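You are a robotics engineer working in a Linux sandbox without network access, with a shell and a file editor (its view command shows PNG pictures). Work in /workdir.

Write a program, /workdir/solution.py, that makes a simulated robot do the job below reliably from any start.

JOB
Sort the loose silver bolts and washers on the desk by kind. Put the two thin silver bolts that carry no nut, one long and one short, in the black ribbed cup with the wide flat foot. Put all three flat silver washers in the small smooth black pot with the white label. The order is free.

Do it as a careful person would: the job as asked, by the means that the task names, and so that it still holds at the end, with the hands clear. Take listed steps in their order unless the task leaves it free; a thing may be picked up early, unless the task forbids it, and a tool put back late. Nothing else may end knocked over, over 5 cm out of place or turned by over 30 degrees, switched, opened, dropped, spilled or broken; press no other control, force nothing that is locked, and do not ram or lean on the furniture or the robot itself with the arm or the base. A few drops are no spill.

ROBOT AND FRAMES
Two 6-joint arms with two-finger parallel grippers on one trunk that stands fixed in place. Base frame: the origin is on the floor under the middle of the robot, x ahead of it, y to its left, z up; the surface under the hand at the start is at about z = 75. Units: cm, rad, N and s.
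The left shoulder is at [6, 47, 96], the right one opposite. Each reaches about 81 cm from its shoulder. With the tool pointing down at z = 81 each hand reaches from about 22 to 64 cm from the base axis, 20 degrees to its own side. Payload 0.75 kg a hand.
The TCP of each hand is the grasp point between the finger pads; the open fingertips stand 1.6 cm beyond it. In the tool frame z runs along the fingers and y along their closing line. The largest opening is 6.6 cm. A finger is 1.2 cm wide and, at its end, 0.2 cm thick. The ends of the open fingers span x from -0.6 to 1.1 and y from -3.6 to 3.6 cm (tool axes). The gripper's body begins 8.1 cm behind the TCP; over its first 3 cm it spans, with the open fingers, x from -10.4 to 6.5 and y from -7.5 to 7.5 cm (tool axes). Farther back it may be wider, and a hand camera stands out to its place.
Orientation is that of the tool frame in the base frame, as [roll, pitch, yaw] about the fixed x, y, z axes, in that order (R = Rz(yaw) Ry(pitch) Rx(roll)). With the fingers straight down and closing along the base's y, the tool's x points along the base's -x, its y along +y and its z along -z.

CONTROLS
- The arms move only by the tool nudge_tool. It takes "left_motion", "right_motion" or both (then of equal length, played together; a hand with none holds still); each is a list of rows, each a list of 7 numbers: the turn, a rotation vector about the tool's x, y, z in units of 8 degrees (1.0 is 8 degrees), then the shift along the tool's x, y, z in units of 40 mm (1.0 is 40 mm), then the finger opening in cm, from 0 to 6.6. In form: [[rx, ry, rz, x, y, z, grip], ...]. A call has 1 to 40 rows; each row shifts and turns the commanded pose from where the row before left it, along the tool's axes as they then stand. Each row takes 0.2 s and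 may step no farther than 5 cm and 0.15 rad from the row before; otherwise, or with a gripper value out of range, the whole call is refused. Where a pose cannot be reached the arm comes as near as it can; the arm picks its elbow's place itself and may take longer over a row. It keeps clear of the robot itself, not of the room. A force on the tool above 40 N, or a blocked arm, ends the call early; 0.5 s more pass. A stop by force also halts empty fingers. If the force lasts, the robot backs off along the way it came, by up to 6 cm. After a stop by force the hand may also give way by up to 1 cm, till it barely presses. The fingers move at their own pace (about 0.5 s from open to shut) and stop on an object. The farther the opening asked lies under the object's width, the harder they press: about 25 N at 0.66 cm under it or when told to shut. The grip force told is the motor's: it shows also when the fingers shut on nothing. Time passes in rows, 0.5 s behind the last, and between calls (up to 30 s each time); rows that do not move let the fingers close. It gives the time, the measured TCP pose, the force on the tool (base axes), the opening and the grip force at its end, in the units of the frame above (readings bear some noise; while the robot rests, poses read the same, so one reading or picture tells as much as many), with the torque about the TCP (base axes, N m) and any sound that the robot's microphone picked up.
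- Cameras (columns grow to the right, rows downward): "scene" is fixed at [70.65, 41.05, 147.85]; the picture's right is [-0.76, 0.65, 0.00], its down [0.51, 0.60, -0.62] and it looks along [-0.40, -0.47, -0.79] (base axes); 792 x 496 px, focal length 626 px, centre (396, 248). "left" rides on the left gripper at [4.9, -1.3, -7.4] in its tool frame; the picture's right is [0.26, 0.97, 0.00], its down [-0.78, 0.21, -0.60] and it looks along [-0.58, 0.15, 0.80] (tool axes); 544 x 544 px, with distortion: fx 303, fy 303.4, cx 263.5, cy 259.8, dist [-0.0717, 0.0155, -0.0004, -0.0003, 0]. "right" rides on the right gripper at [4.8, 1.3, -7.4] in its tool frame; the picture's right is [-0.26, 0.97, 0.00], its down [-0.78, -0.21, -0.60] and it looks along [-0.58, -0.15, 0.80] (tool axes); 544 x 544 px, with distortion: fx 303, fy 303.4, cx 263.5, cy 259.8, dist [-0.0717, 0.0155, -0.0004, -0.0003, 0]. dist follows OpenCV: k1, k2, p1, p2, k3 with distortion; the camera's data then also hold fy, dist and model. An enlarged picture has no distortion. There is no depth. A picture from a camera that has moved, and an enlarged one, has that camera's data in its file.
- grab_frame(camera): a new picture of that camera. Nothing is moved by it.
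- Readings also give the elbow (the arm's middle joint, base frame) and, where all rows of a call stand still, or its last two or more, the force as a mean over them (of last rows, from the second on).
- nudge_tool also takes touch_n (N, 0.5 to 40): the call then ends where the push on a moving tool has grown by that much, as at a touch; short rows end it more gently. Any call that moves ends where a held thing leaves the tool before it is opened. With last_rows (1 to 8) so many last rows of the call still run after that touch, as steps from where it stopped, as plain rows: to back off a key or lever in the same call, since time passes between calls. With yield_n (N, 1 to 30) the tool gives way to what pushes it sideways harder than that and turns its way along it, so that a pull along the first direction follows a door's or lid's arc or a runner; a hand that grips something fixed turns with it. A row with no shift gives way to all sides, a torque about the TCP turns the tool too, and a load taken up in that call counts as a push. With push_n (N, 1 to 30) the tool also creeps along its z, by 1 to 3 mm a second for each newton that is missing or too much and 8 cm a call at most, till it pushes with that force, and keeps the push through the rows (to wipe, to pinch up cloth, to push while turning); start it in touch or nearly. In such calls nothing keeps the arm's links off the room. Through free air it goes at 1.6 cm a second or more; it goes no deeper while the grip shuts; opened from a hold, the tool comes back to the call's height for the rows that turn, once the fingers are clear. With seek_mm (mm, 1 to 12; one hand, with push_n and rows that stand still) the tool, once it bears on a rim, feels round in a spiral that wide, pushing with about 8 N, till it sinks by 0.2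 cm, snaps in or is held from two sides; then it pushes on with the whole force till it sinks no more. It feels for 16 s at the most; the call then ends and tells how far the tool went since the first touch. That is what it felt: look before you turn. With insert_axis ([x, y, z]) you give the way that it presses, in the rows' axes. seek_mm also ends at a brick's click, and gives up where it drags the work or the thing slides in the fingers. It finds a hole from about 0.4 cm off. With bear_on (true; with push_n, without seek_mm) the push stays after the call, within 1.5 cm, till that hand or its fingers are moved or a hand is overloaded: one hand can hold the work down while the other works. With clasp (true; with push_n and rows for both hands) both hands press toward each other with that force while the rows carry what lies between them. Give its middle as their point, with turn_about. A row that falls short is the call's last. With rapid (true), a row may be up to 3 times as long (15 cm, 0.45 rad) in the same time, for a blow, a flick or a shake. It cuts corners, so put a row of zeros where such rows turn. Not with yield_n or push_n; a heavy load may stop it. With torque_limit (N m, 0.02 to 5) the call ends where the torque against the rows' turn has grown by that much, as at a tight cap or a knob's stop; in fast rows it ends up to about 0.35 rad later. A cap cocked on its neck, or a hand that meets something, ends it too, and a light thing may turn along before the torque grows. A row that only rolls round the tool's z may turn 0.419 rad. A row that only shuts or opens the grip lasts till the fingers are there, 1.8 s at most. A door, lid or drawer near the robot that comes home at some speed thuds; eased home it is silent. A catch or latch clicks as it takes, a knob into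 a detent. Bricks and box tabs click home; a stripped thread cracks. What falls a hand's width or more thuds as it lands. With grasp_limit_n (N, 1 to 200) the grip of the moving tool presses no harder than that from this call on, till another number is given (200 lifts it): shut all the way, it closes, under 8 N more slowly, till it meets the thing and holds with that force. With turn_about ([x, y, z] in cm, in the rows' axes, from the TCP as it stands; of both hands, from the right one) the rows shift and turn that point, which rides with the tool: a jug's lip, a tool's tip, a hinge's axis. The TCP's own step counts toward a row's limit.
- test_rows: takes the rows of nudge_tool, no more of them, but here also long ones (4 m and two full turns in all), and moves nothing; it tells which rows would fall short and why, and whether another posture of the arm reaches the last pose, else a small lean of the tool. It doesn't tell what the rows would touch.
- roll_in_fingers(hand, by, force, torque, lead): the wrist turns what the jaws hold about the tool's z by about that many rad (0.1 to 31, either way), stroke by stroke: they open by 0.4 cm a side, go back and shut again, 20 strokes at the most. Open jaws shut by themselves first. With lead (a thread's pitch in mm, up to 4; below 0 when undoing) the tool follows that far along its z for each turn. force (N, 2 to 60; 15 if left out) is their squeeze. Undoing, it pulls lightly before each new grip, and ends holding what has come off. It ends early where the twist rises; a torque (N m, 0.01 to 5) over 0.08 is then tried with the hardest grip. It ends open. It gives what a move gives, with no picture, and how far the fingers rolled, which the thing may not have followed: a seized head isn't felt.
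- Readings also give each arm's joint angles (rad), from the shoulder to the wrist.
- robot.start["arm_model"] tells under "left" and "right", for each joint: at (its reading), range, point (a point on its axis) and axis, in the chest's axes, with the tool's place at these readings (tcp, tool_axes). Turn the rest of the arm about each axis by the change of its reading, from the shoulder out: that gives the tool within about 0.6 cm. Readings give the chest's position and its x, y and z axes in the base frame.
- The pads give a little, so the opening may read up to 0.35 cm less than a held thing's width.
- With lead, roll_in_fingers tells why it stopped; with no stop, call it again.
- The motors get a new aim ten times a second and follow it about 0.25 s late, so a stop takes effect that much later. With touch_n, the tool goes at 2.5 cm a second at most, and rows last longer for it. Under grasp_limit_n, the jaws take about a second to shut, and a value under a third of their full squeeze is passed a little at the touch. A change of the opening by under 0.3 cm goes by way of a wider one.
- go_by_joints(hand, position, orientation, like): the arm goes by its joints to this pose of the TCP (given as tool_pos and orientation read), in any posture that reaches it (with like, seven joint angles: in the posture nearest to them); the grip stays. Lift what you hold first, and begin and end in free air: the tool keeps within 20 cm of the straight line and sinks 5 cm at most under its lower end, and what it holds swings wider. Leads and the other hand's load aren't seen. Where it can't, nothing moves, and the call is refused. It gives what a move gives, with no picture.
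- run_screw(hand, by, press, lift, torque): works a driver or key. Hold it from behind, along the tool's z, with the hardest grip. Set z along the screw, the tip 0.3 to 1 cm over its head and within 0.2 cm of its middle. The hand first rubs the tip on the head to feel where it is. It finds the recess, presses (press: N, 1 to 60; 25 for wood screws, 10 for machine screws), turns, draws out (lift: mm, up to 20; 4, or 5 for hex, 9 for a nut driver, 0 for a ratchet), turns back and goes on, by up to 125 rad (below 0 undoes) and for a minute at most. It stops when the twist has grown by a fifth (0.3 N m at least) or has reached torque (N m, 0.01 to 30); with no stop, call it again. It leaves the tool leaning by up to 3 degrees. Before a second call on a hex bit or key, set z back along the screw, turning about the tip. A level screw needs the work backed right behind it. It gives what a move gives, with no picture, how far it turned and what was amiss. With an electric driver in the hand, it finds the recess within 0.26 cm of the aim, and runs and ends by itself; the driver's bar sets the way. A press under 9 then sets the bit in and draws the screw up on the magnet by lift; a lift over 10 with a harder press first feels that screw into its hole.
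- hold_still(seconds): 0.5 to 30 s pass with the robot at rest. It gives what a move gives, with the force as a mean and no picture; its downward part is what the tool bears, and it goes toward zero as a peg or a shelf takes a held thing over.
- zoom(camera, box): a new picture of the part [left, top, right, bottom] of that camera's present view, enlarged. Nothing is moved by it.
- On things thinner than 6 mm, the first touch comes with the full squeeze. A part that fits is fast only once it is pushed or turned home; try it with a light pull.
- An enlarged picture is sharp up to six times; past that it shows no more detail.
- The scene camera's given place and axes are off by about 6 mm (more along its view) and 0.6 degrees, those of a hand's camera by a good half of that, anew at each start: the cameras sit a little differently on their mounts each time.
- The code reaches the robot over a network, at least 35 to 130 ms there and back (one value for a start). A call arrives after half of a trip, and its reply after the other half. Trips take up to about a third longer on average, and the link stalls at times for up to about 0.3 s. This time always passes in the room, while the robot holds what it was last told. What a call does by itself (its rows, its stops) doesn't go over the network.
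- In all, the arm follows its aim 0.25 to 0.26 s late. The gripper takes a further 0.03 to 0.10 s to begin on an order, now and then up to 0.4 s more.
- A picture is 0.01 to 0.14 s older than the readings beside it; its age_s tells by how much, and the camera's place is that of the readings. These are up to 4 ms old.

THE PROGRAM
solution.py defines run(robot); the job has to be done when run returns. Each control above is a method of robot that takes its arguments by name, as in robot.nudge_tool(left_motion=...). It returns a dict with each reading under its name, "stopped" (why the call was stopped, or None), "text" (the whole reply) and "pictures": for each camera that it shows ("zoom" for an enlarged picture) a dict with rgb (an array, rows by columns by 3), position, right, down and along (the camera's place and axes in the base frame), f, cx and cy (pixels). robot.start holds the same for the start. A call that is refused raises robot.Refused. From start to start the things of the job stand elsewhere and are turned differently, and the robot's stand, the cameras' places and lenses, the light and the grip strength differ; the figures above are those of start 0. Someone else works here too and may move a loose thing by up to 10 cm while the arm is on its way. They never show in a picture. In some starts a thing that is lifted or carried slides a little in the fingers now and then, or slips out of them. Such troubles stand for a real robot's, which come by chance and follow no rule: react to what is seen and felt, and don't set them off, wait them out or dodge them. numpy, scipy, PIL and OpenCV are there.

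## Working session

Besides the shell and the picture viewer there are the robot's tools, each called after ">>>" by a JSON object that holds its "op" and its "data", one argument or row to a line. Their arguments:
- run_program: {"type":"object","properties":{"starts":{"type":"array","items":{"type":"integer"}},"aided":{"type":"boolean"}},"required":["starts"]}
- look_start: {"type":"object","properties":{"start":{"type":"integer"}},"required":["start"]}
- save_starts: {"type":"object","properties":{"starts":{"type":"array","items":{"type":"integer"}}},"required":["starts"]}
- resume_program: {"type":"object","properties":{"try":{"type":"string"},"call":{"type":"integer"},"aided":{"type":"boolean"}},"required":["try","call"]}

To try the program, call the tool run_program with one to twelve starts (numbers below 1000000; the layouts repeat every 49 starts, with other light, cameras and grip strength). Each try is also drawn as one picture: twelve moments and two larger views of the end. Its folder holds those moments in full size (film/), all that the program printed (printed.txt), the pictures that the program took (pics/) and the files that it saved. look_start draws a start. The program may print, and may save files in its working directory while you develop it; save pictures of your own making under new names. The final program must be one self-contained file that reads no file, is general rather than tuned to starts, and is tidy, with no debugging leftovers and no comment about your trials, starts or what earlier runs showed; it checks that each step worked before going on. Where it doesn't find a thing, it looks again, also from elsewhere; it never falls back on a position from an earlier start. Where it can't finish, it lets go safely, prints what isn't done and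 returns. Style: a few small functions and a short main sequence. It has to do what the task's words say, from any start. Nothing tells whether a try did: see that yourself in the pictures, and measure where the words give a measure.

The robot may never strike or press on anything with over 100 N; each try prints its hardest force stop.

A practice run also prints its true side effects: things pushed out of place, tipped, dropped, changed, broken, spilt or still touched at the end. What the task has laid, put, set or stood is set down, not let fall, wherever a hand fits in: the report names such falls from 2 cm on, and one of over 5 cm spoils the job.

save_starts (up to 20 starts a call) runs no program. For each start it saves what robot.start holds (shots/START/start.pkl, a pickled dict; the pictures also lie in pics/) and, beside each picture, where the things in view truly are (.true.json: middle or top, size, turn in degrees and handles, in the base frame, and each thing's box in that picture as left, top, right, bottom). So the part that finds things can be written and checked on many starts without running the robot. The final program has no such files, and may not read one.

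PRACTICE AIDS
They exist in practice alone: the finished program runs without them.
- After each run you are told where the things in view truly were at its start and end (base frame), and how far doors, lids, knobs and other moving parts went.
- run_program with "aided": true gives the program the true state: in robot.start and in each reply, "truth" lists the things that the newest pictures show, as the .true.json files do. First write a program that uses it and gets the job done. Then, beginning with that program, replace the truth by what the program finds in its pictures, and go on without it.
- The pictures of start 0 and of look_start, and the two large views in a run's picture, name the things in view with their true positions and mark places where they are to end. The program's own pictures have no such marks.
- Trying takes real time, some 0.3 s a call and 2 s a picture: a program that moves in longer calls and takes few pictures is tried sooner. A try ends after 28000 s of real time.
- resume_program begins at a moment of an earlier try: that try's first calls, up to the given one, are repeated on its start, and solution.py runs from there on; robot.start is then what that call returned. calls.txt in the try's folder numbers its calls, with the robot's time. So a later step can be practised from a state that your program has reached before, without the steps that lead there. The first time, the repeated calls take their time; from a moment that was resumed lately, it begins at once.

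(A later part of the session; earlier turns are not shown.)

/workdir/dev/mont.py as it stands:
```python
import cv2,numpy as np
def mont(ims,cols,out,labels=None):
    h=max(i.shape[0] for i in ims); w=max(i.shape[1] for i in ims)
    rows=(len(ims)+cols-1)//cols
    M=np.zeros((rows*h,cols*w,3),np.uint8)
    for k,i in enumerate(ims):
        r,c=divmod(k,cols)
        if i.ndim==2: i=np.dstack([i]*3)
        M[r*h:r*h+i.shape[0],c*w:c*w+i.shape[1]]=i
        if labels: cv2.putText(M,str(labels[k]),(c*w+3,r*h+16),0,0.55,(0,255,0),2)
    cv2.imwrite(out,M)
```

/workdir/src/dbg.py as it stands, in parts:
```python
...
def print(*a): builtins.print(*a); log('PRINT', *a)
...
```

View /workdir/dev/ends.png

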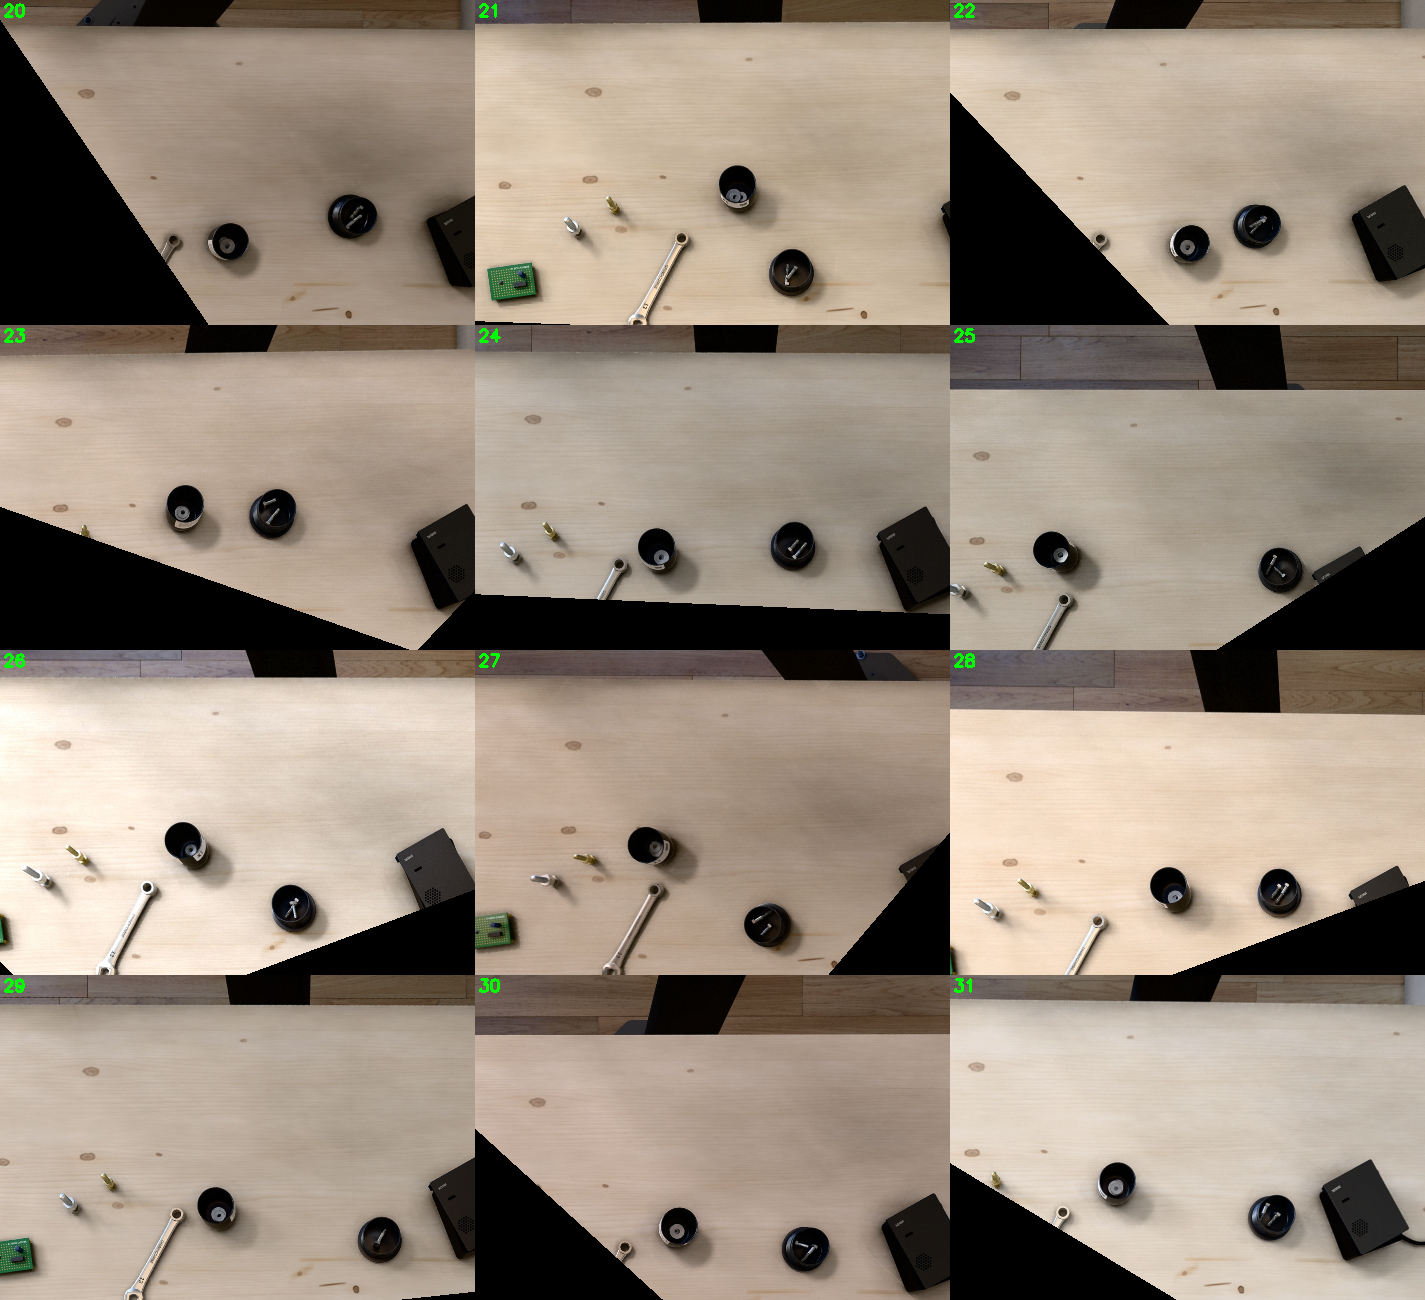

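View /workdir/runs/035_start27/film.png

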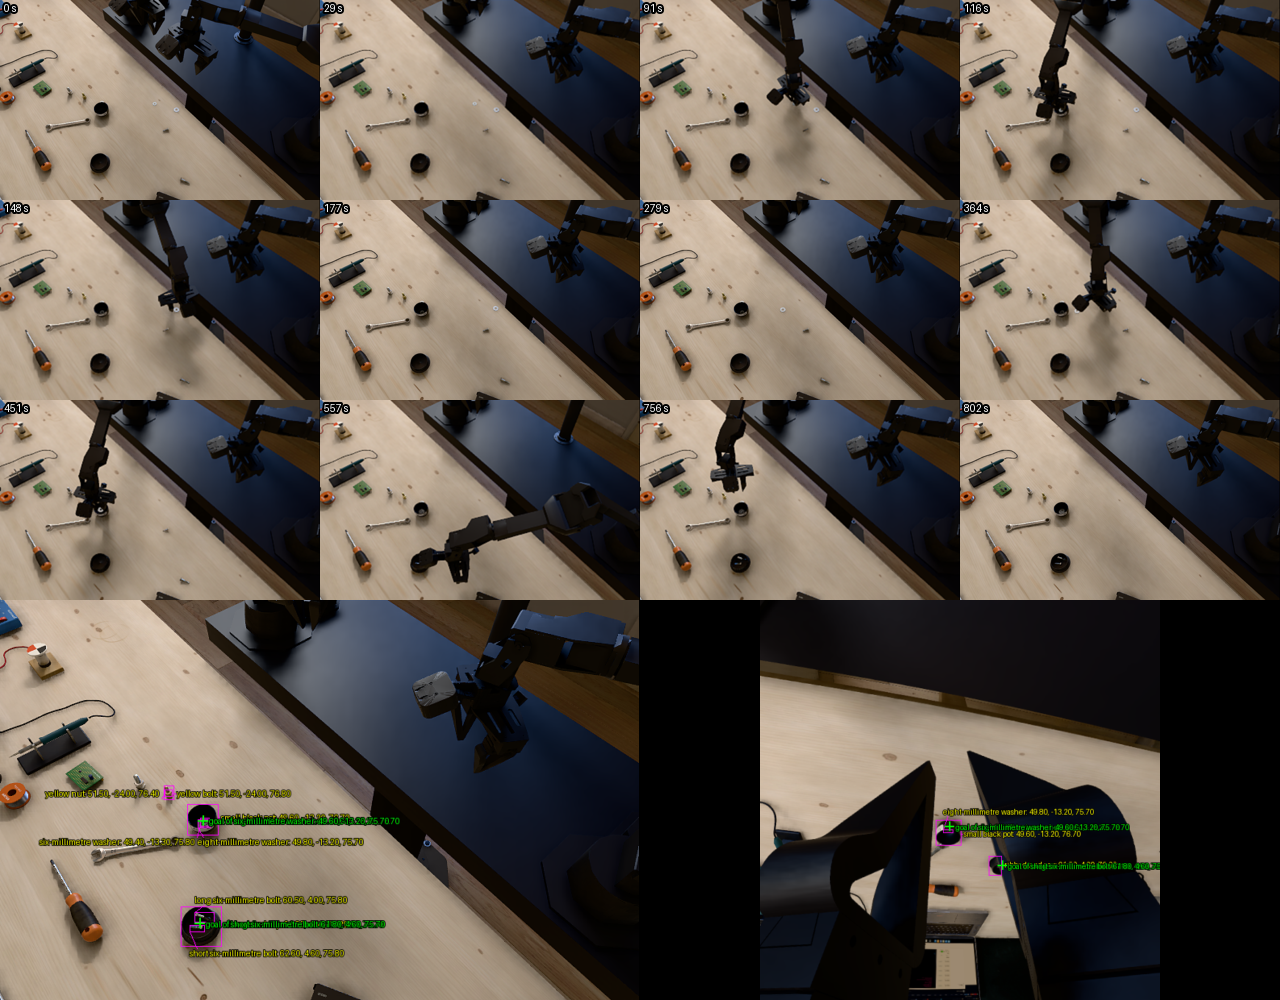

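>>> {"op": "run_program", "data": {
  "starts": [32,33,34,35,36,37,38,39,40]
}}

```text
start 32: the program ran to its end; ended at 472 s after 219 calls; force stops 0; side effects: none; picture: runs/036_start32/film.png
truly, at the start (base frame, cm): long six-millimetre bolt middle [41.8, 10.5, 75.4], turned -122.0 degrees; ribbed end cap middle [47.8, 2.7, 76.2], turned 15.0 degrees; short six-millimetre bolt middle [34.7, 5.3, 75.4], turned -145.0 degrees; eight-millimetre washer middle [24.7, -5.5, 75.1], turned -112.0 degrees; small black pot middle [57.9, -11.0, 76.7], turned -13.0 degrees; six-millimetre washer middle [24.5, -18.9, 75.1], turned -46.0 degrees; six-millimetre washer middle [42.8, -22.3, 75.1], turned 94.0 degrees; yellow bolt middle [51.5, -29.0, 76.8], turned -78.0 degrees; yellow nut middle [51.5, -29.0, 76.4], turned -78.0 degrees; vented controller lid middle [55.9, 27.8, 78.4], turned -61.0 degrees; big silver bolt middle [55.0, -35.0, 77.1], turned -78.0 degrees; black controller box middle [56.6, 28.1, 76.6], turned -69.0 degrees; big silver nut middle [55.0, -35.0, 76.5], turned -78.0 degrees; medium spanner middle [63.0, -22.0, 75.4], turned -28.0 degrees
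truly, at the end (base frame, cm): long six-millimetre bolt middle [53.3, 4.3, 75.8], turned -46.0 degrees; ribbed end cap middle [53.3, 3.9, 76.2], turned 16.0 degrees; short six-millimetre bolt middle [53.0, 3.5, 75.8], turned -42.0 degrees; eight-millimetre washer middle [58.1, -10.8, 75.7], turned -71.0 degrees; small black pot middle [57.8, -11.1, 76.7], turned -12.0 degrees; six-millimetre washer middle [58.2, -10.8, 75.8], turned -10.0 degrees; yellow bolt middle [51.5, -29.0, 76.8], turned -78.0 degrees; yellow nut middle [51.5, -29.0, 76.4], turned -78.0 degrees
Looking again: the cup is not where it was seen

start 33: the program ran to its end; ended at 348 s after 175 calls; force stops 0; side effects: none; picture: runs/036_start33/film.png
truly, at the start (base frame, cm): long six-millimetre bolt middle [44.6, 9.9, 75.4], turned -71.0 degrees; ribbed end cap middle [56.3, 11.9, 76.2], turned -138.0 degrees; short six-millimetre bolt middle [42.0, 2.0, 75.4], turned 69.0 degrees; eight-millimetre washer middle [33.9, -7.9, 75.1], turned 70.0 degrees; small black pot middle [61.2, -8.2, 76.7], turned -145.0 degrees; six-millimetre washer middle [40.9, -15.6, 75.1], turned -128.0 degrees; six-millimetre washer middle [51.5, -22.5, 75.1], turned 108.0 degrees; yellow bolt middle [56.5, -29.0, 76.8], turned -78.0 degrees; yellow nut middle [56.5, -29.0, 76.4], turned -78.0 degrees; big silver bolt middle [60.0, -35.0, 77.1], turned -78.0 degrees; big silver nut middle [60.0, -35.0, 76.5], turned -78.0 degrees; medium spanner middle [68.0, -22.0, 75.4], turned -28.0 degrees; vented controller lid middle [60.9, 27.8, 78.4], turned -61.0 degrees; black controller box middle [61.6, 28.1, 76.6], turned -69.0 degrees; green circuit board middle [68.0, -45.0,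 76.0], turned -82.0 degrees
truly, at the end (base frame, cm): long six-millimetre bolt middle [56.2, 12.1, 75.8], turned -33.0 degrees; ribbed end cap middle [56.3, 11.9, 76.2], turned -138.0 degrees; short six-millimetre bolt middle [56.0, 10.9, 75.8], turned 147.0 degrees; eight-millimetre washer middle [61.5, -7.8, 75.7], turned 110.0 degrees; small black pot middle [60.9, -8.2, 76.7], turned -145.0 degrees; six-millimetre washer middle [61.4, -7.7, 75.8], turned 141.0 degrees

start 34: the program ran to its end; ended at 336 s after 188 calls; force stops 0; side effects: none; picture: runs/036_start34/film.png
truly, at the start (base frame, cm): long six-millimetre bolt middle [39.0, 13.6, 75.4], turned -38.0 degrees; ribbed end cap middle [48.2, 11.0, 76.2], turned -101.0 degrees; short six-millimetre bolt middle [23.2, 9.3, 75.4], turned 56.0 degrees; eight-millimetre washer middle [30.1, -2.2, 75.1], turned 89.0 degrees; small black pot middle [49.2, -21.1, 76.7], turned 151.0 degrees; six-millimetre washer middle [36.8, -18.5, 75.1], turned -73.0 degrees; six-millimetre washer middle [38.5, -24.6, 75.1], turned 5.0 degrees; yellow bolt middle [51.5, -34.0, 76.8], turned -78.0 degrees; yellow nut middle [51.5, -34.0, 76.4], turned -78.0 degrees; big silver bolt middle [55.0, -40.0, 77.1], turned -78.0 degrees; big silver nut middle [55.0, -40.0, 76.5], turned -78.0 degrees; medium spanner middle [63.0, -27.0, 75.4], turned -28.0 degrees; green circuit board middle [63.0, -50.0, 76.0], turned -82.0 degrees; vented controller lid middle [55.9, 22.8, 78.4], turned -61.0 degrees; black controller box middle [56.6, 23.1, 76.6], turned -69.0 degrees; cross screwdriver middle [77.0, -25.0, 76.5], turned -90.0 degrees
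truly, at the end (base frame, cm): long six-millimetre bolt middle [48.5, 11.5, 75.8], turned -43.0 degrees; ribbed end cap middle [48.1, 10.9, 76.2], turned -101.0 degrees; short six-millimetre bolt middle [48.8, 10.2, 75.8], turned 142.0 degrees; eight-millimetre washer middle [49.0, -21.0, 75.8], turned 120.0 degrees; small black pot middle [49.1, -21.0, 76.7], turned 148.0 degrees

start 35: the program ran to its end; ended at 338 s after 177 calls; force stops 0; side effects: none; picture: runs/036_start35/film.png
truly, at the start (base frame, cm): long six-millimetre bolt middle [42.1, 17.0, 75.4], turned 67.0 degrees; ribbed end cap middle [54.2, 8.4, 76.2], turned 110.0 degrees; short six-millimetre bolt middle [25.1, 5.9, 75.4], turned -37.0 degrees; eight-millimetre washer middle [24.8, -6.9, 75.1], turned -27.0 degrees; small black pot middle [42.9, -24.5, 76.7], turned 37.0 degrees; six-millimetre washer middle [26.4, -11.6, 75.1], turned -48.0 degrees; six-millimetre washer middle [34.1, -19.4, 75.1], turned -110.0 degrees; vented controller lid middle [50.9, 22.8, 78.4], turned -61.0 degrees; black controller box middle [51.6, 23.1, 76.6], turned -69.0 degrees; yellow bolt middle [46.5, -34.0, 76.8], turned -78.0 degrees; yellow nut middle [46.5, -34.0, 76.4], turned -78.0 degrees; medium spanner middle [58.0, -27.0, 75.4], turned -28.0 degrees; big silver bolt middle [50.0, -40.0, 77.1], turned -78.0 degrees; big silver nut middle [50.0, -40.0, 76.5], turned -78.0 degrees; short five-millimetre bolt middle [45.2, 44.2, 75.3], turned -50.0 degrees
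truly, at the end (base frame, cm): long six-millimetre bolt middle [54.9, 8.2, 76.3], turned 147.0 degrees; ribbed end cap middle [54.2, 8.4, 76.2], turned 110.0 degrees; short six-millimetre bolt middle [54.0, 8.6, 75.8], turned -41.0 degrees; eight-millimetre washer middle [43.0, -24.4, 75.8], turned 20.0 degrees; small black pot middle [42.9, -24.5, 76.7], turned 37.0 degrees; vented controller lid middle [50.9, 22.8, 78.4], turned -61.0 degrees; yellow bolt middle [46.5, -34.0, 76.8], turned -78.0 degrees; yellow nut middle [46.5, -34.0, 76.4], turned -78.0 degrees; black controller box middle [51.6, 23.1, 76.6], turned -69.0 degrees

start 36: the program ran to its end; ended at 342 s after 180 calls; force stops 0; side effects: none; picture: runs/036_start36/film.png
truly, at the start (base frame, cm): long six-millimetre bolt middle [46.4, 10.3, 75.4], turned -113.0 degrees; ribbed end cap middle [54.6, 2.1, 76.2], turned -108.0 degrees; short six-millimetre bolt middle [28.5, 5.5, 75.4], turned 65.0 degrees; eight-millimetre washer middle [35.5, -3.8, 75.1], turned 36.0 degrees; small black pot middle [48.8, -16.5, 76.7], turned -114.0 degrees; six-millimetre washer middle [35.5, -20.1, 75.1], turned 38.0 degrees; six-millimetre washer middle [45.2, -30.1, 75.1], turned -113.0 degrees; yellow bolt middle [51.5, -34.0, 76.8], turned -78.0 degrees; yellow nut middle [51.5, -34.0, 76.4], turned -78.0 degrees; big silver bolt middle [55.0, -40.0, 77.1], turned -78.0 degrees; big silver nut middle [55.0, -40.0, 76.5], turned -78.0 degrees; vented controller lid middle [55.9, 22.8, 78.4], turned -61.0 degrees; medium spanner middle [63.0, -27.0, 75.4], turned -28.0 degrees; black controller box middle [56.6, 23.1, 76.6], turned -69.0 degrees; green circuit board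 middle [63.0, -50.0, 76.0], turned -82.0 degrees; cross screwdriver middle [77.0, -25.0, 76.5], turned -90.0 degrees
truly, at the end (base frame, cm): long six-millimetre bolt middle [55.2, 1.9, 75.8], turned -12.0 degrees; ribbed end cap middle [54.6, 2.1, 76.2], turned -108.0 degrees; short six-millimetre bolt middle [55.1, 1.1, 75.8], turned 152.0 degrees; eight-millimetre washer middle [49.1, -16.4, 75.8], turned 82.0 degrees; small black pot middle [48.8, -16.4, 76.7], turned -114.0 degrees

start 37: the program ran to its end; ended at 392 s after 188 calls; force stops 0; side effects: none; picture: runs/036_start37/film.png
truly, at the start (base frame, cm): long six-millimetre bolt middle [46.0, 17.8, 75.4], turned -90.0 degrees; ribbed end cap middle [58.5, 0.7, 76.2], turned 152.0 degrees; short six-millimetre bolt middle [40.0, 8.8, 75.4], turned -115.0 degrees; eight-millimetre washer middle [34.1, 3.4, 75.1], turned 143.0 degrees; small black pot middle [52.9, -18.5, 76.7], turned -56.0 degrees; six-millimetre washer middle [28.2, -8.7, 75.1], turned -16.0 degrees; six-millimetre washer middle [41.9, -24.4, 75.1], turned 165.0 degrees; vented controller lid middle [60.9, 27.8, 78.4], turned -61.0 degrees; black controller box middle [61.6, 28.1, 76.6], turned -69.0 degrees; yellow bolt middle [56.5, -29.0, 76.8], turned -78.0 degrees; yellow nut middle [56.5, -29.0, 76.4], turned -78.0 degrees; big silver bolt middle [60.0, -35.0, 77.1], turned -78.0 degrees; big silver nut middle [60.0, -35.0, 76.5], turned -78.0 degrees
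truly, at the end (base frame, cm): long six-millimetre bolt middle [57.9, 1.1, 76.6], turned -33.0 degrees; ribbed end cap middle [58.5, 0.7, 76.2], turned 152.0 degrees; short six-millimetre bolt middle [59.2, 0.3, 75.8], turned -41.0 degrees; eight-millimetre washer middle [52.9, -18.4, 75.7], turned 105.0 degrees; small black pot middle [53.0, -18.5, 76.7], turned -57.0 degrees; six-millimetre washer middle [52.9, -18.5, 75.8], turned 17.0 degrees

start 38: the program ran to its end; ended at 343 s after 174 calls; force stops 0; side effects: none; picture: runs/036_start38/film.png
truly, at the start (base frame, cm): long six-millimetre bolt middle [36.8, 20.1, 75.4], turned -168.0 degrees; ribbed end cap middle [54.2, -1.7, 76.2], turned -48.0 degrees; short six-millimetre bolt middle [27.3, 12.5, 75.4], turned 67.0 degrees; eight-millimetre washer middle [24.3, -1.4, 75.1], turned 99.0 degrees; small black pot middle [47.7, -20.9, 76.7], turned -71.0 degrees; six-millimetre washer middle [34.5, -8.3, 75.1], turned 88.0 degrees; six-millimetre washer middle [41.4, -26.1, 75.1], turned -138.0 degrees; vented controller lid middle [55.9, 27.8, 78.4], turned -61.0 degrees; black controller box middle [56.6, 28.1, 76.6], turned -69.0 degrees; yellow bolt middle [51.5, -29.0, 76.8], turned -78.0 degrees; yellow nut middle [51.5, -29.0, 76.4], turned -78.0 degrees; big silver bolt middle [55.0, -35.0, 77.1], turned -78.0 degrees; big silver nut middle [55.0, -35.0, 76.5], turned -78.0 degrees; medium spanner middle [63.0, -22.0, 75.4], turned -28.0 degrees
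truly, at the end (base frame, cm): long six-millimetre bolt middle [54.7, -2.3, 75.8], turned 132.0 degrees; ribbed end cap middle [54.2, -1.7, 76.2], turned -48.0 degrees; short six-millimetre bolt middle [52.5, -2.5, 75.8], turned 125.0 degrees; eight-millimetre washer middle [47.6, -21.1, 75.8], turned 128.0 degrees; small black pot middle [47.7, -20.9, 76.7], turned -71.0 degrees; yellow bolt middle [51.5, -29.0, 76.8], turned -78.0 degrees; yellow nut middle [51.5, -29.0, 76.4], turned -78.0 degrees

start 39: the program ran to its end; ended at 566 s after 267 calls; force stops 0; side effects: none; picture: runs/036_start39/film.png
truly, at the start (base frame, cm): long six-millimetre bolt middle [35.9, 18.9, 75.4], turned -136.0 degrees; ribbed end cap middle [59.2, 11.4, 76.2], turned 105.0 degrees; short six-millimetre bolt middle [30.2, 11.6, 75.4], turned -141.0 degrees; eight-millimetre washer middle [27.5, -2.9, 75.1], turned -23.0 degrees; small black pot middle [55.4, -7.0, 76.7], turned 122.0 degrees; six-millimetre washer middle [22.9, -18.7, 75.1], turned -64.0 degrees; six-millimetre washer middle [44.1, -26.3, 75.1], turned -77.0 degrees; vented controller lid middle [55.9, 27.8, 78.4], turned -61.0 degrees; yellow bolt middle [51.5, -29.0, 76.8], turned -78.0 degrees; yellow nut middle [51.5, -29.0, 76.4], turned -78.0 degrees; black controller box middle [56.6, 28.1, 76.6], turned -69.0 degrees; big silver bolt middle [55.0, -35.0, 77.1], turned -78.0 degrees; big silver nut middle [55.0, -35.0, 76.5], turned -78.0 degrees; medium spanner middle [63.0, -22.0, 75.4], turned -28.0 degrees
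truly, at the end (base frame, cm): long six-millimetre bolt middle [59.3, 11.9, 75.8], turned -93.0 degrees; ribbed end cap middle [59.2, 11.4, 76.2], turned 105.0 degrees; short six-millimetre bolt middle [58.1, 11.1, 75.8], turned -73.0 degrees; eight-millimetre washer middle [55.7, -6.8, 75.5], turned 27.0 degrees; small black pot middle [55.3, -7.1, 76.7], turned 126.0 degrees; six-millimetre washer middle [55.7, -6.9, 75.8], turned -9.0 degrees
truly, parts that move: touch pad slides from 0 (shut) to 1 (open) mm: -0 at the start, -0 to -0 on the way, -0 at the end; controller power button slides from 0 (shut) to 2 (open) mm: -0 at the start, -0 to -0 on the way, -0 at the end

start 40: the program ran to its end; ended at 336 s after 169 calls; force stops 0; side effects: none; picture: runs/036_start40/film.png
truly, at the start (base frame, cm): long six-millimetre bolt middle [45.8, 22.5, 75.4], turned 87.0 degrees; ribbed end cap middle [55.2, 14.8, 76.2], turned -131.0 degrees; short six-millimetre bolt middle [39.3, 13.1, 75.4], turned -150.0 degrees; eight-millimetre washer middle [41.8, -3.8, 75.1], turned -89.0 degrees; small black pot middle [53.2, -10.2, 76.7], turned -8.0 degrees; six-millimetre washer middle [29.7, -10.3, 75.1], turned 32.0 degrees; six-millimetre washer middle [49.5, -19.6, 75.1], turned -110.0 degrees; vented controller lid middle [60.9, 32.8, 78.4], turned -61.0 degrees; yellow bolt middle [56.5, -24.0, 76.8], turned -78.0 degrees; yellow nut middle [56.5, -24.0, 76.4], turned -78.0 degrees; black controller box middle [61.6, 33.1, 76.6], turned -69.0 degrees; big silver bolt middle [60.0, -30.0, 77.1], turned -78.0 degrees; big silver nut middle [60.0, -30.0, 76.5], turned -78.0 degrees; medium spanner middle [68.0, -17.0, 75.4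], turned -28.0 degrees
truly, at the end (base frame, cm): long six-millimetre bolt middle [55.3, 15.0, 75.8], turned 148.0 degrees; ribbed end cap middle [55.2, 14.8, 76.2], turned -131.0 degrees; short six-millimetre bolt middle [54.9, 14.4, 76.2], turned 176.0 degrees; eight-millimetre washer middle [53.4, -10.0, 75.7], turned -97.0 degrees; small black pot middle [53.2, -10.2, 76.7], turned -7.0 degrees; six-millimetre washer middle [53.4, -10.2, 75.8], turned 68.0 degrees
```

>>> {"op": "run_program", "data": {
  "starts": [41,42,43,44,45,46,47,48]
}}

```text
start 41: the program ran to its end; ended at 328 s after 174 calls; force stops 0; side effects: none; picture: runs/037_start41/film.png
truly, at the start (base frame, cm): long six-millimetre bolt middle [44.7, 27.3, 75.4], turned 143.0 degrees; ribbed end cap middle [58.7, 18.7, 76.2], turned -31.0 degrees; short six-millimetre bolt middle [35.6, 22.9, 75.4], turned 56.0 degrees; eight-millimetre washer middle [41.2, 1.9, 75.1], turned -155.0 degrees; small black pot middle [53.1, -10.6, 76.7], turned -68.0 degrees; six-millimetre washer middle [33.9, -4.2, 75.1], turned 81.0 degrees; six-millimetre washer middle [42.9, -14.9, 75.1], turned -102.0 degrees; vented controller lid middle [60.9, 32.8, 78.4], turned -61.0 degrees; black controller box middle [61.6, 33.1, 76.6], turned -69.0 degrees; yellow bolt middle [56.5, -24.0, 76.8], turned -78.0 degrees; yellow nut middle [56.5, -24.0, 76.4], turned -78.0 degrees; short five-millimetre bolt middle [55.2, 54.2, 75.3], turned -50.0 degrees; big silver bolt middle [60.0, -30.0, 77.1], turned -78.0 degrees; big silver nut middle [60.0, -30.0, 76.5], turned -78.0 degrees; medium eight-millimetre bolt middle [55.8, 62.3, 75.5], turned -80.0 degrees; medium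 spanner middle [68.0, -17.0, 75.4], turned -28.0 degrees
truly, at the end (base frame, cm): long six-millimetre bolt middle [59.0, 18.4, 75.8], turned 155.0 degrees; ribbed end cap middle [58.7, 18.7, 76.2], turned -31.0 degrees; short six-millimetre bolt middle [59.6, 19.4, 75.8], turned 170.0 degrees; eight-millimetre washer middle [53.2, -10.6, 75.7], turned -158.0 degrees; small black pot middle [53.1, -10.6, 76.7], turned -68.0 degrees; six-millimetre washer middle [53.2, -10.5, 75.8], turned 110.0 degrees
truly, parts that move: controller power button slides from 0 (shut) to 2 (open) mm: -0 at the start, -0 to -0 on the way, -0 at the end

start 42: the program ran to its end; ended at 339 s after 178 calls; force stops 0; side effects: none; picture: runs/037_start42/film.png
truly, at the start (base frame, cm): long six-millimetre bolt middle [41.7, 9.8, 75.4], turned 111.0 degrees; ribbed end cap middle [55.4, 5.3, 76.2], turned -121.0 degrees; short six-millimetre bolt middle [27.1, -1.0, 75.4], turned -106.0 degrees; eight-millimetre washer middle [35.6, -7.3, 75.1], turned 105.0 degrees; small black pot middle [48.7, -13.0, 76.7], turned 129.0 degrees; six-millimetre washer middle [34.5, -19.9, 75.1], turned -139.0 degrees; six-millimetre washer middle [42.6, -22.1, 75.1], turned -108.0 degrees; yellow bolt middle [51.5, -29.0, 76.8], turned -78.0 degrees; yellow nut middle [51.5, -29.0, 76.4], turned -78.0 degrees; big silver bolt middle [55.0, -35.0, 77.1], turned -78.0 degrees; big silver nut middle [55.0, -35.0, 76.5], turned -78.0 degrees; medium spanner middle [63.0, -22.0, 75.4], turned -28.0 degrees; vented controller lid middle [55.9, 27.8, 78.4], turned -61.0 degrees
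truly, at the end (base frame, cm): long six-millimetre bolt middle [55.4, 4.7, 75.8], turned 125.0 degrees; ribbed end cap middle [55.4, 5.3, 76.2], turned -121.0 degrees; short six-millimetre bolt middle [54.1, 5.0, 75.8], turned -45.0 degrees; eight-millimetre washer middle [48.8, -12.8, 75.7], turned 144.0 degrees; small black pot middle [48.7, -13.0, 76.7], turned 129.0 degrees; six-millimetre washer middle [48.6, -13.0, 75.8], turned -94.0 degrees; yellow bolt middle [51.5, -29.0, 76.8], turned -78.0 degrees

start 43: the program ran to its end; ended at 358 s after 183 calls; force stops 0; side effects: none; picture: runs/037_start43/film.png
truly, at the start (base frame, cm): long six-millimetre bolt middle [41.5, 25.5, 75.4], turned -1.0 degrees; ribbed end cap middle [53.8, 2.7, 76.2], turned 90.0 degrees; short six-millimetre bolt middle [34.4, 9.2, 75.4], turned -8.0 degrees; eight-millimetre washer middle [23.6, 1.8, 75.1], turned 62.0 degrees; small black pot middle [49.0, -17.3, 76.7], turned 36.0 degrees; six-millimetre washer middle [33.9, -4.6, 75.1], turned 12.0 degrees; six-millimetre washer middle [42.5, -11.3, 75.1], turned -24.0 degrees; vented controller lid middle [55.9, 32.8, 78.4], turned -61.0 degrees; yellow bolt middle [51.5, -24.0, 76.8], turned -78.0 degrees; yellow nut middle [51.5, -24.0, 76.4], turned -78.0 degrees; black controller box middle [56.6, 33.1, 76.6], turned -69.0 degrees
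truly, at the end (base frame, cm): long six-millimetre bolt middle [54.2, 2.9, 75.8], turned -46.0 degrees; ribbed end cap middle [53.8, 2.7, 76.2], turned 90.0 degrees; short six-millimetre bolt middle [52.5, 1.2, 75.9], turned -48.0 degrees; eight-millimetre washer middle [48.8, -17.6, 75.8], turned 109.0 degrees; small black pot middle [49.0, -17.3, 76.7], turned 36.0 degrees; yellow bolt middle [51.5, -24.0, 76.8], turned -78.0 degrees; yellow nut middle [51.5, -24.0, 76.4], turned -78.0 degrees

start 44: the program ran to its end; ended at 478 s after 251 calls; force stops 0; side effects: none; picture: runs/037_start44/film.png
truly, at the start (base frame, cm): long six-millimetre bolt middle [39.4, 17.7, 75.4], turned 169.0 degrees; ribbed end cap middle [43.7, 9.1, 76.2], turned -44.0 degrees; short six-millimetre bolt middle [25.0, 8.8, 75.4], turned -112.0 degrees; eight-millimetre washer middle [26.9, -8.4, 75.1], turned 131.0 degrees; small black pot middle [43.6, -6.5, 76.7], turned 147.0 degrees; six-millimetre washer middle [22.6, -10.7, 75.1], turned -72.0 degrees; six-millimetre washer middle [37.5, -22.7, 75.1], turned 21.0 degrees; vented controller lid middle [50.9, 27.8, 78.4], turned -61.0 degrees; yellow bolt middle [46.5, -29.0, 76.8], turned -78.0 degrees; yellow nut middle [46.5, -29.0, 76.4], turned -78.0 degrees; black controller box middle [51.6, 28.1, 76.6], turned -69.0 degrees
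truly, at the end (base frame, cm): long six-millimetre bolt middle [44.6, 9.8, 75.8], turned 141.0 degrees; ribbed end cap middle [43.7, 9.1, 76.2], turned -44.0 degrees; short six-millimetre bolt middle [43.5, 9.7, 75.8], turned -41.0 degrees; eight-millimetre washer middle [43.7, -6.7, 75.5], turned -175.0 degrees; small black pot middle [43.6, -6.5, 76.7], turned 147.0 degrees; six-millimetre washer middle [42.5, -7.1, 75.7], turned -148.0 degrees; six-millimetre washer middle [43.5, -6.3, 75.7], turned 60.0 degrees; yellow bolt middle [46.5, -29.0, 76.8], turned -78.0 degrees; yellow nut middle [46.5, -29.0, 76.4], turned -78.0 degrees; controller power button middle [47.8, 31.0, 76.8], slid to -0.0 (shut 0.0, open 0.2); vented controller lid middle [50.9, 27.8, 78.4], turned -61.0 degrees
truly, parts that move: controller power button slides from 0 (shut) to 2 (open) mm: -0 at the start, -0 to -0 on the way, -0 at the end
Looking again: the right arm stopped in row 11 (right hand): the held thing left the tool; the commanded pose is now the measured one
Not done, or not seen going in: 1 of the parts for the pot

start 45: the program ran to its end; ended at 325 s after 174 calls; force stops 0; side effects: none; picture: runs/037_start45/film.png
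truly, at the start (base frame, cm): long six-millimetre bolt middle [39.6, 22.1, 75.4], turned -11.0 degrees; ribbed end cap middle [47.5, 5.2, 76.2], turned -96.0 degrees; short six-millimetre bolt middle [35.2, 8.4, 75.4], turned 165.0 degrees; eight-millimetre washer middle [25.8, -4.0, 75.1], turned 95.0 degrees; small black pot middle [50.5, -8.6, 76.7], turned -32.0 degrees; six-millimetre washer middle [31.3, -8.8, 75.1], turned -91.0 degrees; six-millimetre washer middle [38.3, -10.6, 75.1], turned 109.0 degrees; vented controller lid middle [55.9, 27.8, 78.4], turned -61.0 degrees; black controller box middle [56.6, 28.1, 76.6], turned -69.0 degrees; yellow bolt middle [51.5, -29.0, 76.8], turned -78.0 degrees; yellow nut middle [51.5, -29.0, 76.4], turned -78.0 degrees; big silver bolt middle [55.0, -35.0, 77.1], turned -78.0 degrees; big silver nut middle [55.0, -35.0, 76.5], turned -78.0 degrees; medium spanner middle [63.0, -22.0, 75.4], turned -28.0 degrees; short five-millimetre bolt middle [50.2, 49.1, 75.3], turned -50.0 degrees
truly, at the end (base frame, cm): long six-millimetre bolt middle [46.6, 4.9, 75.8], turned -35.0 degrees; ribbed end cap middle [47.5, 5.2, 76.2], turned -96.0 degrees; short six-millimetre bolt middle [48.3, 5.4, 75.8], turned 145.0 degrees; eight-millimetre washer middle [50.2, -8.6, 75.8], turned 147.0 degrees; small black pot middle [50.2, -8.6, 76.7], turned -30.0 degrees; yellow bolt middle [51.5, -29.0, 76.8], turned -78.0 degrees; yellow nut middle [51.5, -29.0, 76.4], turned -78.0 degrees

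start 46: the program ran to its end; ended at 349 s after 176 calls; force stops 0; side effects: none; picture: runs/037_start46/film.png
truly, at the start (base frame, cm): long six-millimetre bolt middle [39.8, 20.1, 75.4], turned 117.0 degrees; ribbed end cap middle [49.6, 12.0, 76.2], turned -176.0 degrees; short six-millimetre bolt middle [32.3, 1.8, 75.4], turned 59.0 degrees; eight-millimetre washer middle [28.0, -3.2, 75.1], turned 137.0 degrees; small black pot middle [47.4, -18.0, 76.7], turned -109.0 degrees; six-millimetre washer middle [29.1, -14.3, 75.1], turned 2.0 degrees; six-millimetre washer middle [45.5, -23.6, 75.1], turned 135.0 degrees; yellow bolt middle [51.5, -29.0, 76.8], turned -78.0 degrees; yellow nut middle [51.5, -29.0, 76.4], turned -78.0 degrees; big silver bolt middle [55.0, -35.0, 77.1], turned -78.0 degrees; big silver nut middle [55.0, -35.0, 76.5], turned -78.0 degrees; vented controller lid middle [55.9, 27.8, 78.4], turned -61.0 degrees; black controller box middle [56.6, 28.1, 76.6], turned -69.0 degrees; medium spanner middle [63.0, -22.0, 75.4], turned -28.0 degrees; green circuit board middle [63.0, -45.0, 76.0], turned -82.0 degrees
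truly, at the end (base frame, cm): long six-millimetre bolt middle [49.4, 11.7, 75.8], turned 138.0 degrees; ribbed end cap middle [49.6, 12.0, 76.2], turned -176.0 degrees; short six-millimetre bolt middle [50.8, 12.5, 75.8], turned 161.0 degrees; eight-millimetre washer middle [47.6, -18.2, 75.7], turned 169.0 degrees; small black pot middle [47.4, -18.0, 76.7], turned -109.0 degrees; six-millimetre washer middle [47.5, -17.9, 75.8], turned 108.0 degrees

start 47: the program ran to its end; ended at 492 s after 230 calls; force stops 0; side effects: none; picture: runs/037_start47/film.png
truly, at the start (base frame, cm): long six-millimetre bolt middle [40.2, 22.7, 75.4], turned -92.0 degrees; ribbed end cap middle [47.8, 1.8, 76.2], turned 162.0 degrees; short six-millimetre bolt middle [26.3, 12.4, 75.4], turned 53.0 degrees; eight-millimetre washer middle [36.7, 2.0, 75.1], turned 175.0 degrees; small black pot middle [49.2, -18.3, 76.7], turned 22.0 degrees; six-millimetre washer middle [35.0, -9.7, 75.1], turned 56.0 degrees; six-millimetre washer middle [43.4, -18.7, 75.1], turned 59.0 degrees; yellow bolt middle [51.5, -29.0, 76.8], turned -78.0 degrees; yellow nut middle [51.5, -29.0, 76.4], turned -78.0 degrees; big silver bolt middle [55.0, -35.0, 77.1], turned -78.0 degrees; big silver nut middle [55.0, -35.0, 76.5], turned -78.0 degrees; medium spanner middle [63.0, -22.0, 75.4], turned -28.0 degrees; green circuit board middle [63.0, -45.0, 76.0], turned -82.0 degrees; cross screwdriver middle [77.0, -20.0, 76.5], turned -90.0 degrees; soldering iron middle [64.4, -56.5, 79.3], turned -90.0 degrees; vented controller lid middle [55.9, 27.8, 78.4], turned -61.0 degrees
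truly, at the end (base frame, cm): long six-millimetre bolt middle [47.6, 1.8, 75.8], turned -50.0 degrees; ribbed end cap middle [47.8, 1.8, 76.2], turned 163.0 degrees; short six-millimetre bolt middle [48.9, 2.4, 75.8], turned 157.0 degrees; eight-millimetre washer middle [49.2, -18.4, 75.7], turned 137.0 degrees; small black pot middle [49.2, -18.3, 76.7], turned 21.0 degrees; six-millimetre washer middle [49.0, -18.2, 75.8], turned 79.0 degrees; yellow bolt middle [51.5, -29.0, 76.8], turned -78.0 degrees; yellow nut middle [51.5, -29.0, 76.4], turned -78.0 degrees
truly, parts that move: controller power button slides from 0 (shut) to 2 (open) mm: -0 at the start, -0 to -0 on the way, -0 at the end

start 48: the program ran to its end; ended at 770 s after 351 calls; force stops 0; side effects: none; picture: runs/037_start48/film.png
truly, at the start (base frame, cm): long six-millimetre bolt middle [40.4, 10.6, 75.4], turned 133.0 degrees; ribbed end cap middle [52.2, 11.6, 76.2], turned 68.0 degrees; short six-millimetre bolt middle [23.1, 4.3, 75.4], turned 74.0 degrees; eight-millimetre washer middle [26.7, 2.4, 75.1], turned -6.0 degrees; small black pot middle [60.5, -6.7, 76.7], turned 146.0 degrees; six-millimetre washer middle [26.9, -4.5, 75.1], turned 135.0 degrees; six-millimetre washer middle [38.9, -17.0, 75.1], turned -46.0 degrees; yellow bolt middle [51.5, -29.0, 76.8], turned -78.0 degrees; yellow nut middle [51.5, -29.0, 76.4], turned -78.0 degrees; vented controller lid middle [55.9, 27.8, 78.4], turned -61.0 degrees; big silver bolt middle [55.0, -35.0, 77.1], turned -78.0 degrees; big silver nut middle [55.0, -35.0, 76.5], turned -78.0 degrees; black controller box middle [56.6, 28.1, 76.6], turned -69.0 degrees; medium spanner middle [63.0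, -22.0, 75.4], turned -28.0 degrees; green circuit board middle [63.0, -45.0, 76.0], turned -82.0 degrees; cross screwdriver middle [77.0, -20.0, 76.5], turned -90.0 degrees
truly, at the end (base frame, cm): long six-millimetre bolt middle [51.8, 11.0, 75.8], turned 129.0 degrees; ribbed end cap middle [52.2, 11.6, 76.2], turned 68.0 degrees; short six-millimetre bolt middle [52.7, 12.1, 75.8], turned 146.0 degrees; eight-millimetre washer middle [61.1, -6.2, 75.7], turned 21.0 degrees; small black pot middle [60.5, -6.7, 76.7], turned 146.0 degrees; six-millimetre washer middle [61.2, -6.1, 75.8], turned 82.0 degrees; yellow bolt middle [51.5, -29.0, 76.8], turned -78.0 degrees; yellow nut middle [51.5, -29.0, 76.4], turned -78.0 degrees
truly, parts that move: touch pad slides from 0 (shut) to 1 (open) mm: -0 at the start, -0 to -0 on the way, -0 at the end; controller power button slides from 0 (shut) to 2 (open) mm: -0 at the start, -0 to -0 on the way, -0 at the end
Looking again: the right arm stopped in row 4 (right hand): the held thing left the tool; the commanded pose is now the measured one
Looking again: the right arm stopped in row 18 (right hand): the held thing left the tool; the commanded pose is now the measured one
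Not done, or not seen going in: 1 of the parts for the pot
```

```bash
cd /workdir && cmp solution.py dev/final_034.py && echo same && wc -l solution.py && python3 -c "import ast;ast.parse(open('solution.py').read());print('parses')" && cat dev/end.py && ls runs | tail -40 && python3 dev/end.py 034 036 037
```

```text
same
1057 solution.py
parses
import glob,json,sys,cv2,numpy as np
from sol import *
from mont import mont
ims=[];lab=[]
for run in sorted(sum([glob.glob('runs/%s*'%a) for a in sys.argv[1:]],[])):
    last=sorted(glob.glob(run+'/pics/*_scene.png'))[-1]
    fs=[last]+[f for f in sorted(glob.glob(run+'/pics/*_zoom.png')) if f>last]
    P=np.insert(np.moveaxis(np.mgrid[18:70:0.16,-42:34:0.16],0,-1),2,DESK,axis=-1)
    out=np.zeros(P.shape,np.uint8)
    for f in fs:
        p=json.load(open(f[:-3]+'json')); p['rgb']=cv2.imread(f); v=View(p); px=v.pixels(P).astype(np.float32); m=v.shows(px)
        out[m]=cv2.remap(cv2.GaussianBlur(p['rgb'],(0,0),0.6),px,None,cv2.INTER_LINEAR)[m]
    ims.append(out); lab.append(run[14:])
mont(ims,3,'dev/ends.png',lab)
033_start397
033_start400
033_start402
033_start404
033_start406
033_start407
033_start408
033_start409
033_start410
033_start411
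034_start443
035_start20
035_start21
035_start22
035_start23
035_start24
035_start25
035_start26
035_start27
035_start28
035_start29
035_start30
035_start31
036_start32
036_start33
036_start34
036_start35
036_start36
036_start37
036_start38
036_start39
036_start40
037_start41
037_start42
037_start43
037_start44
037_start45
037_start46
037_start47
037_start48
```

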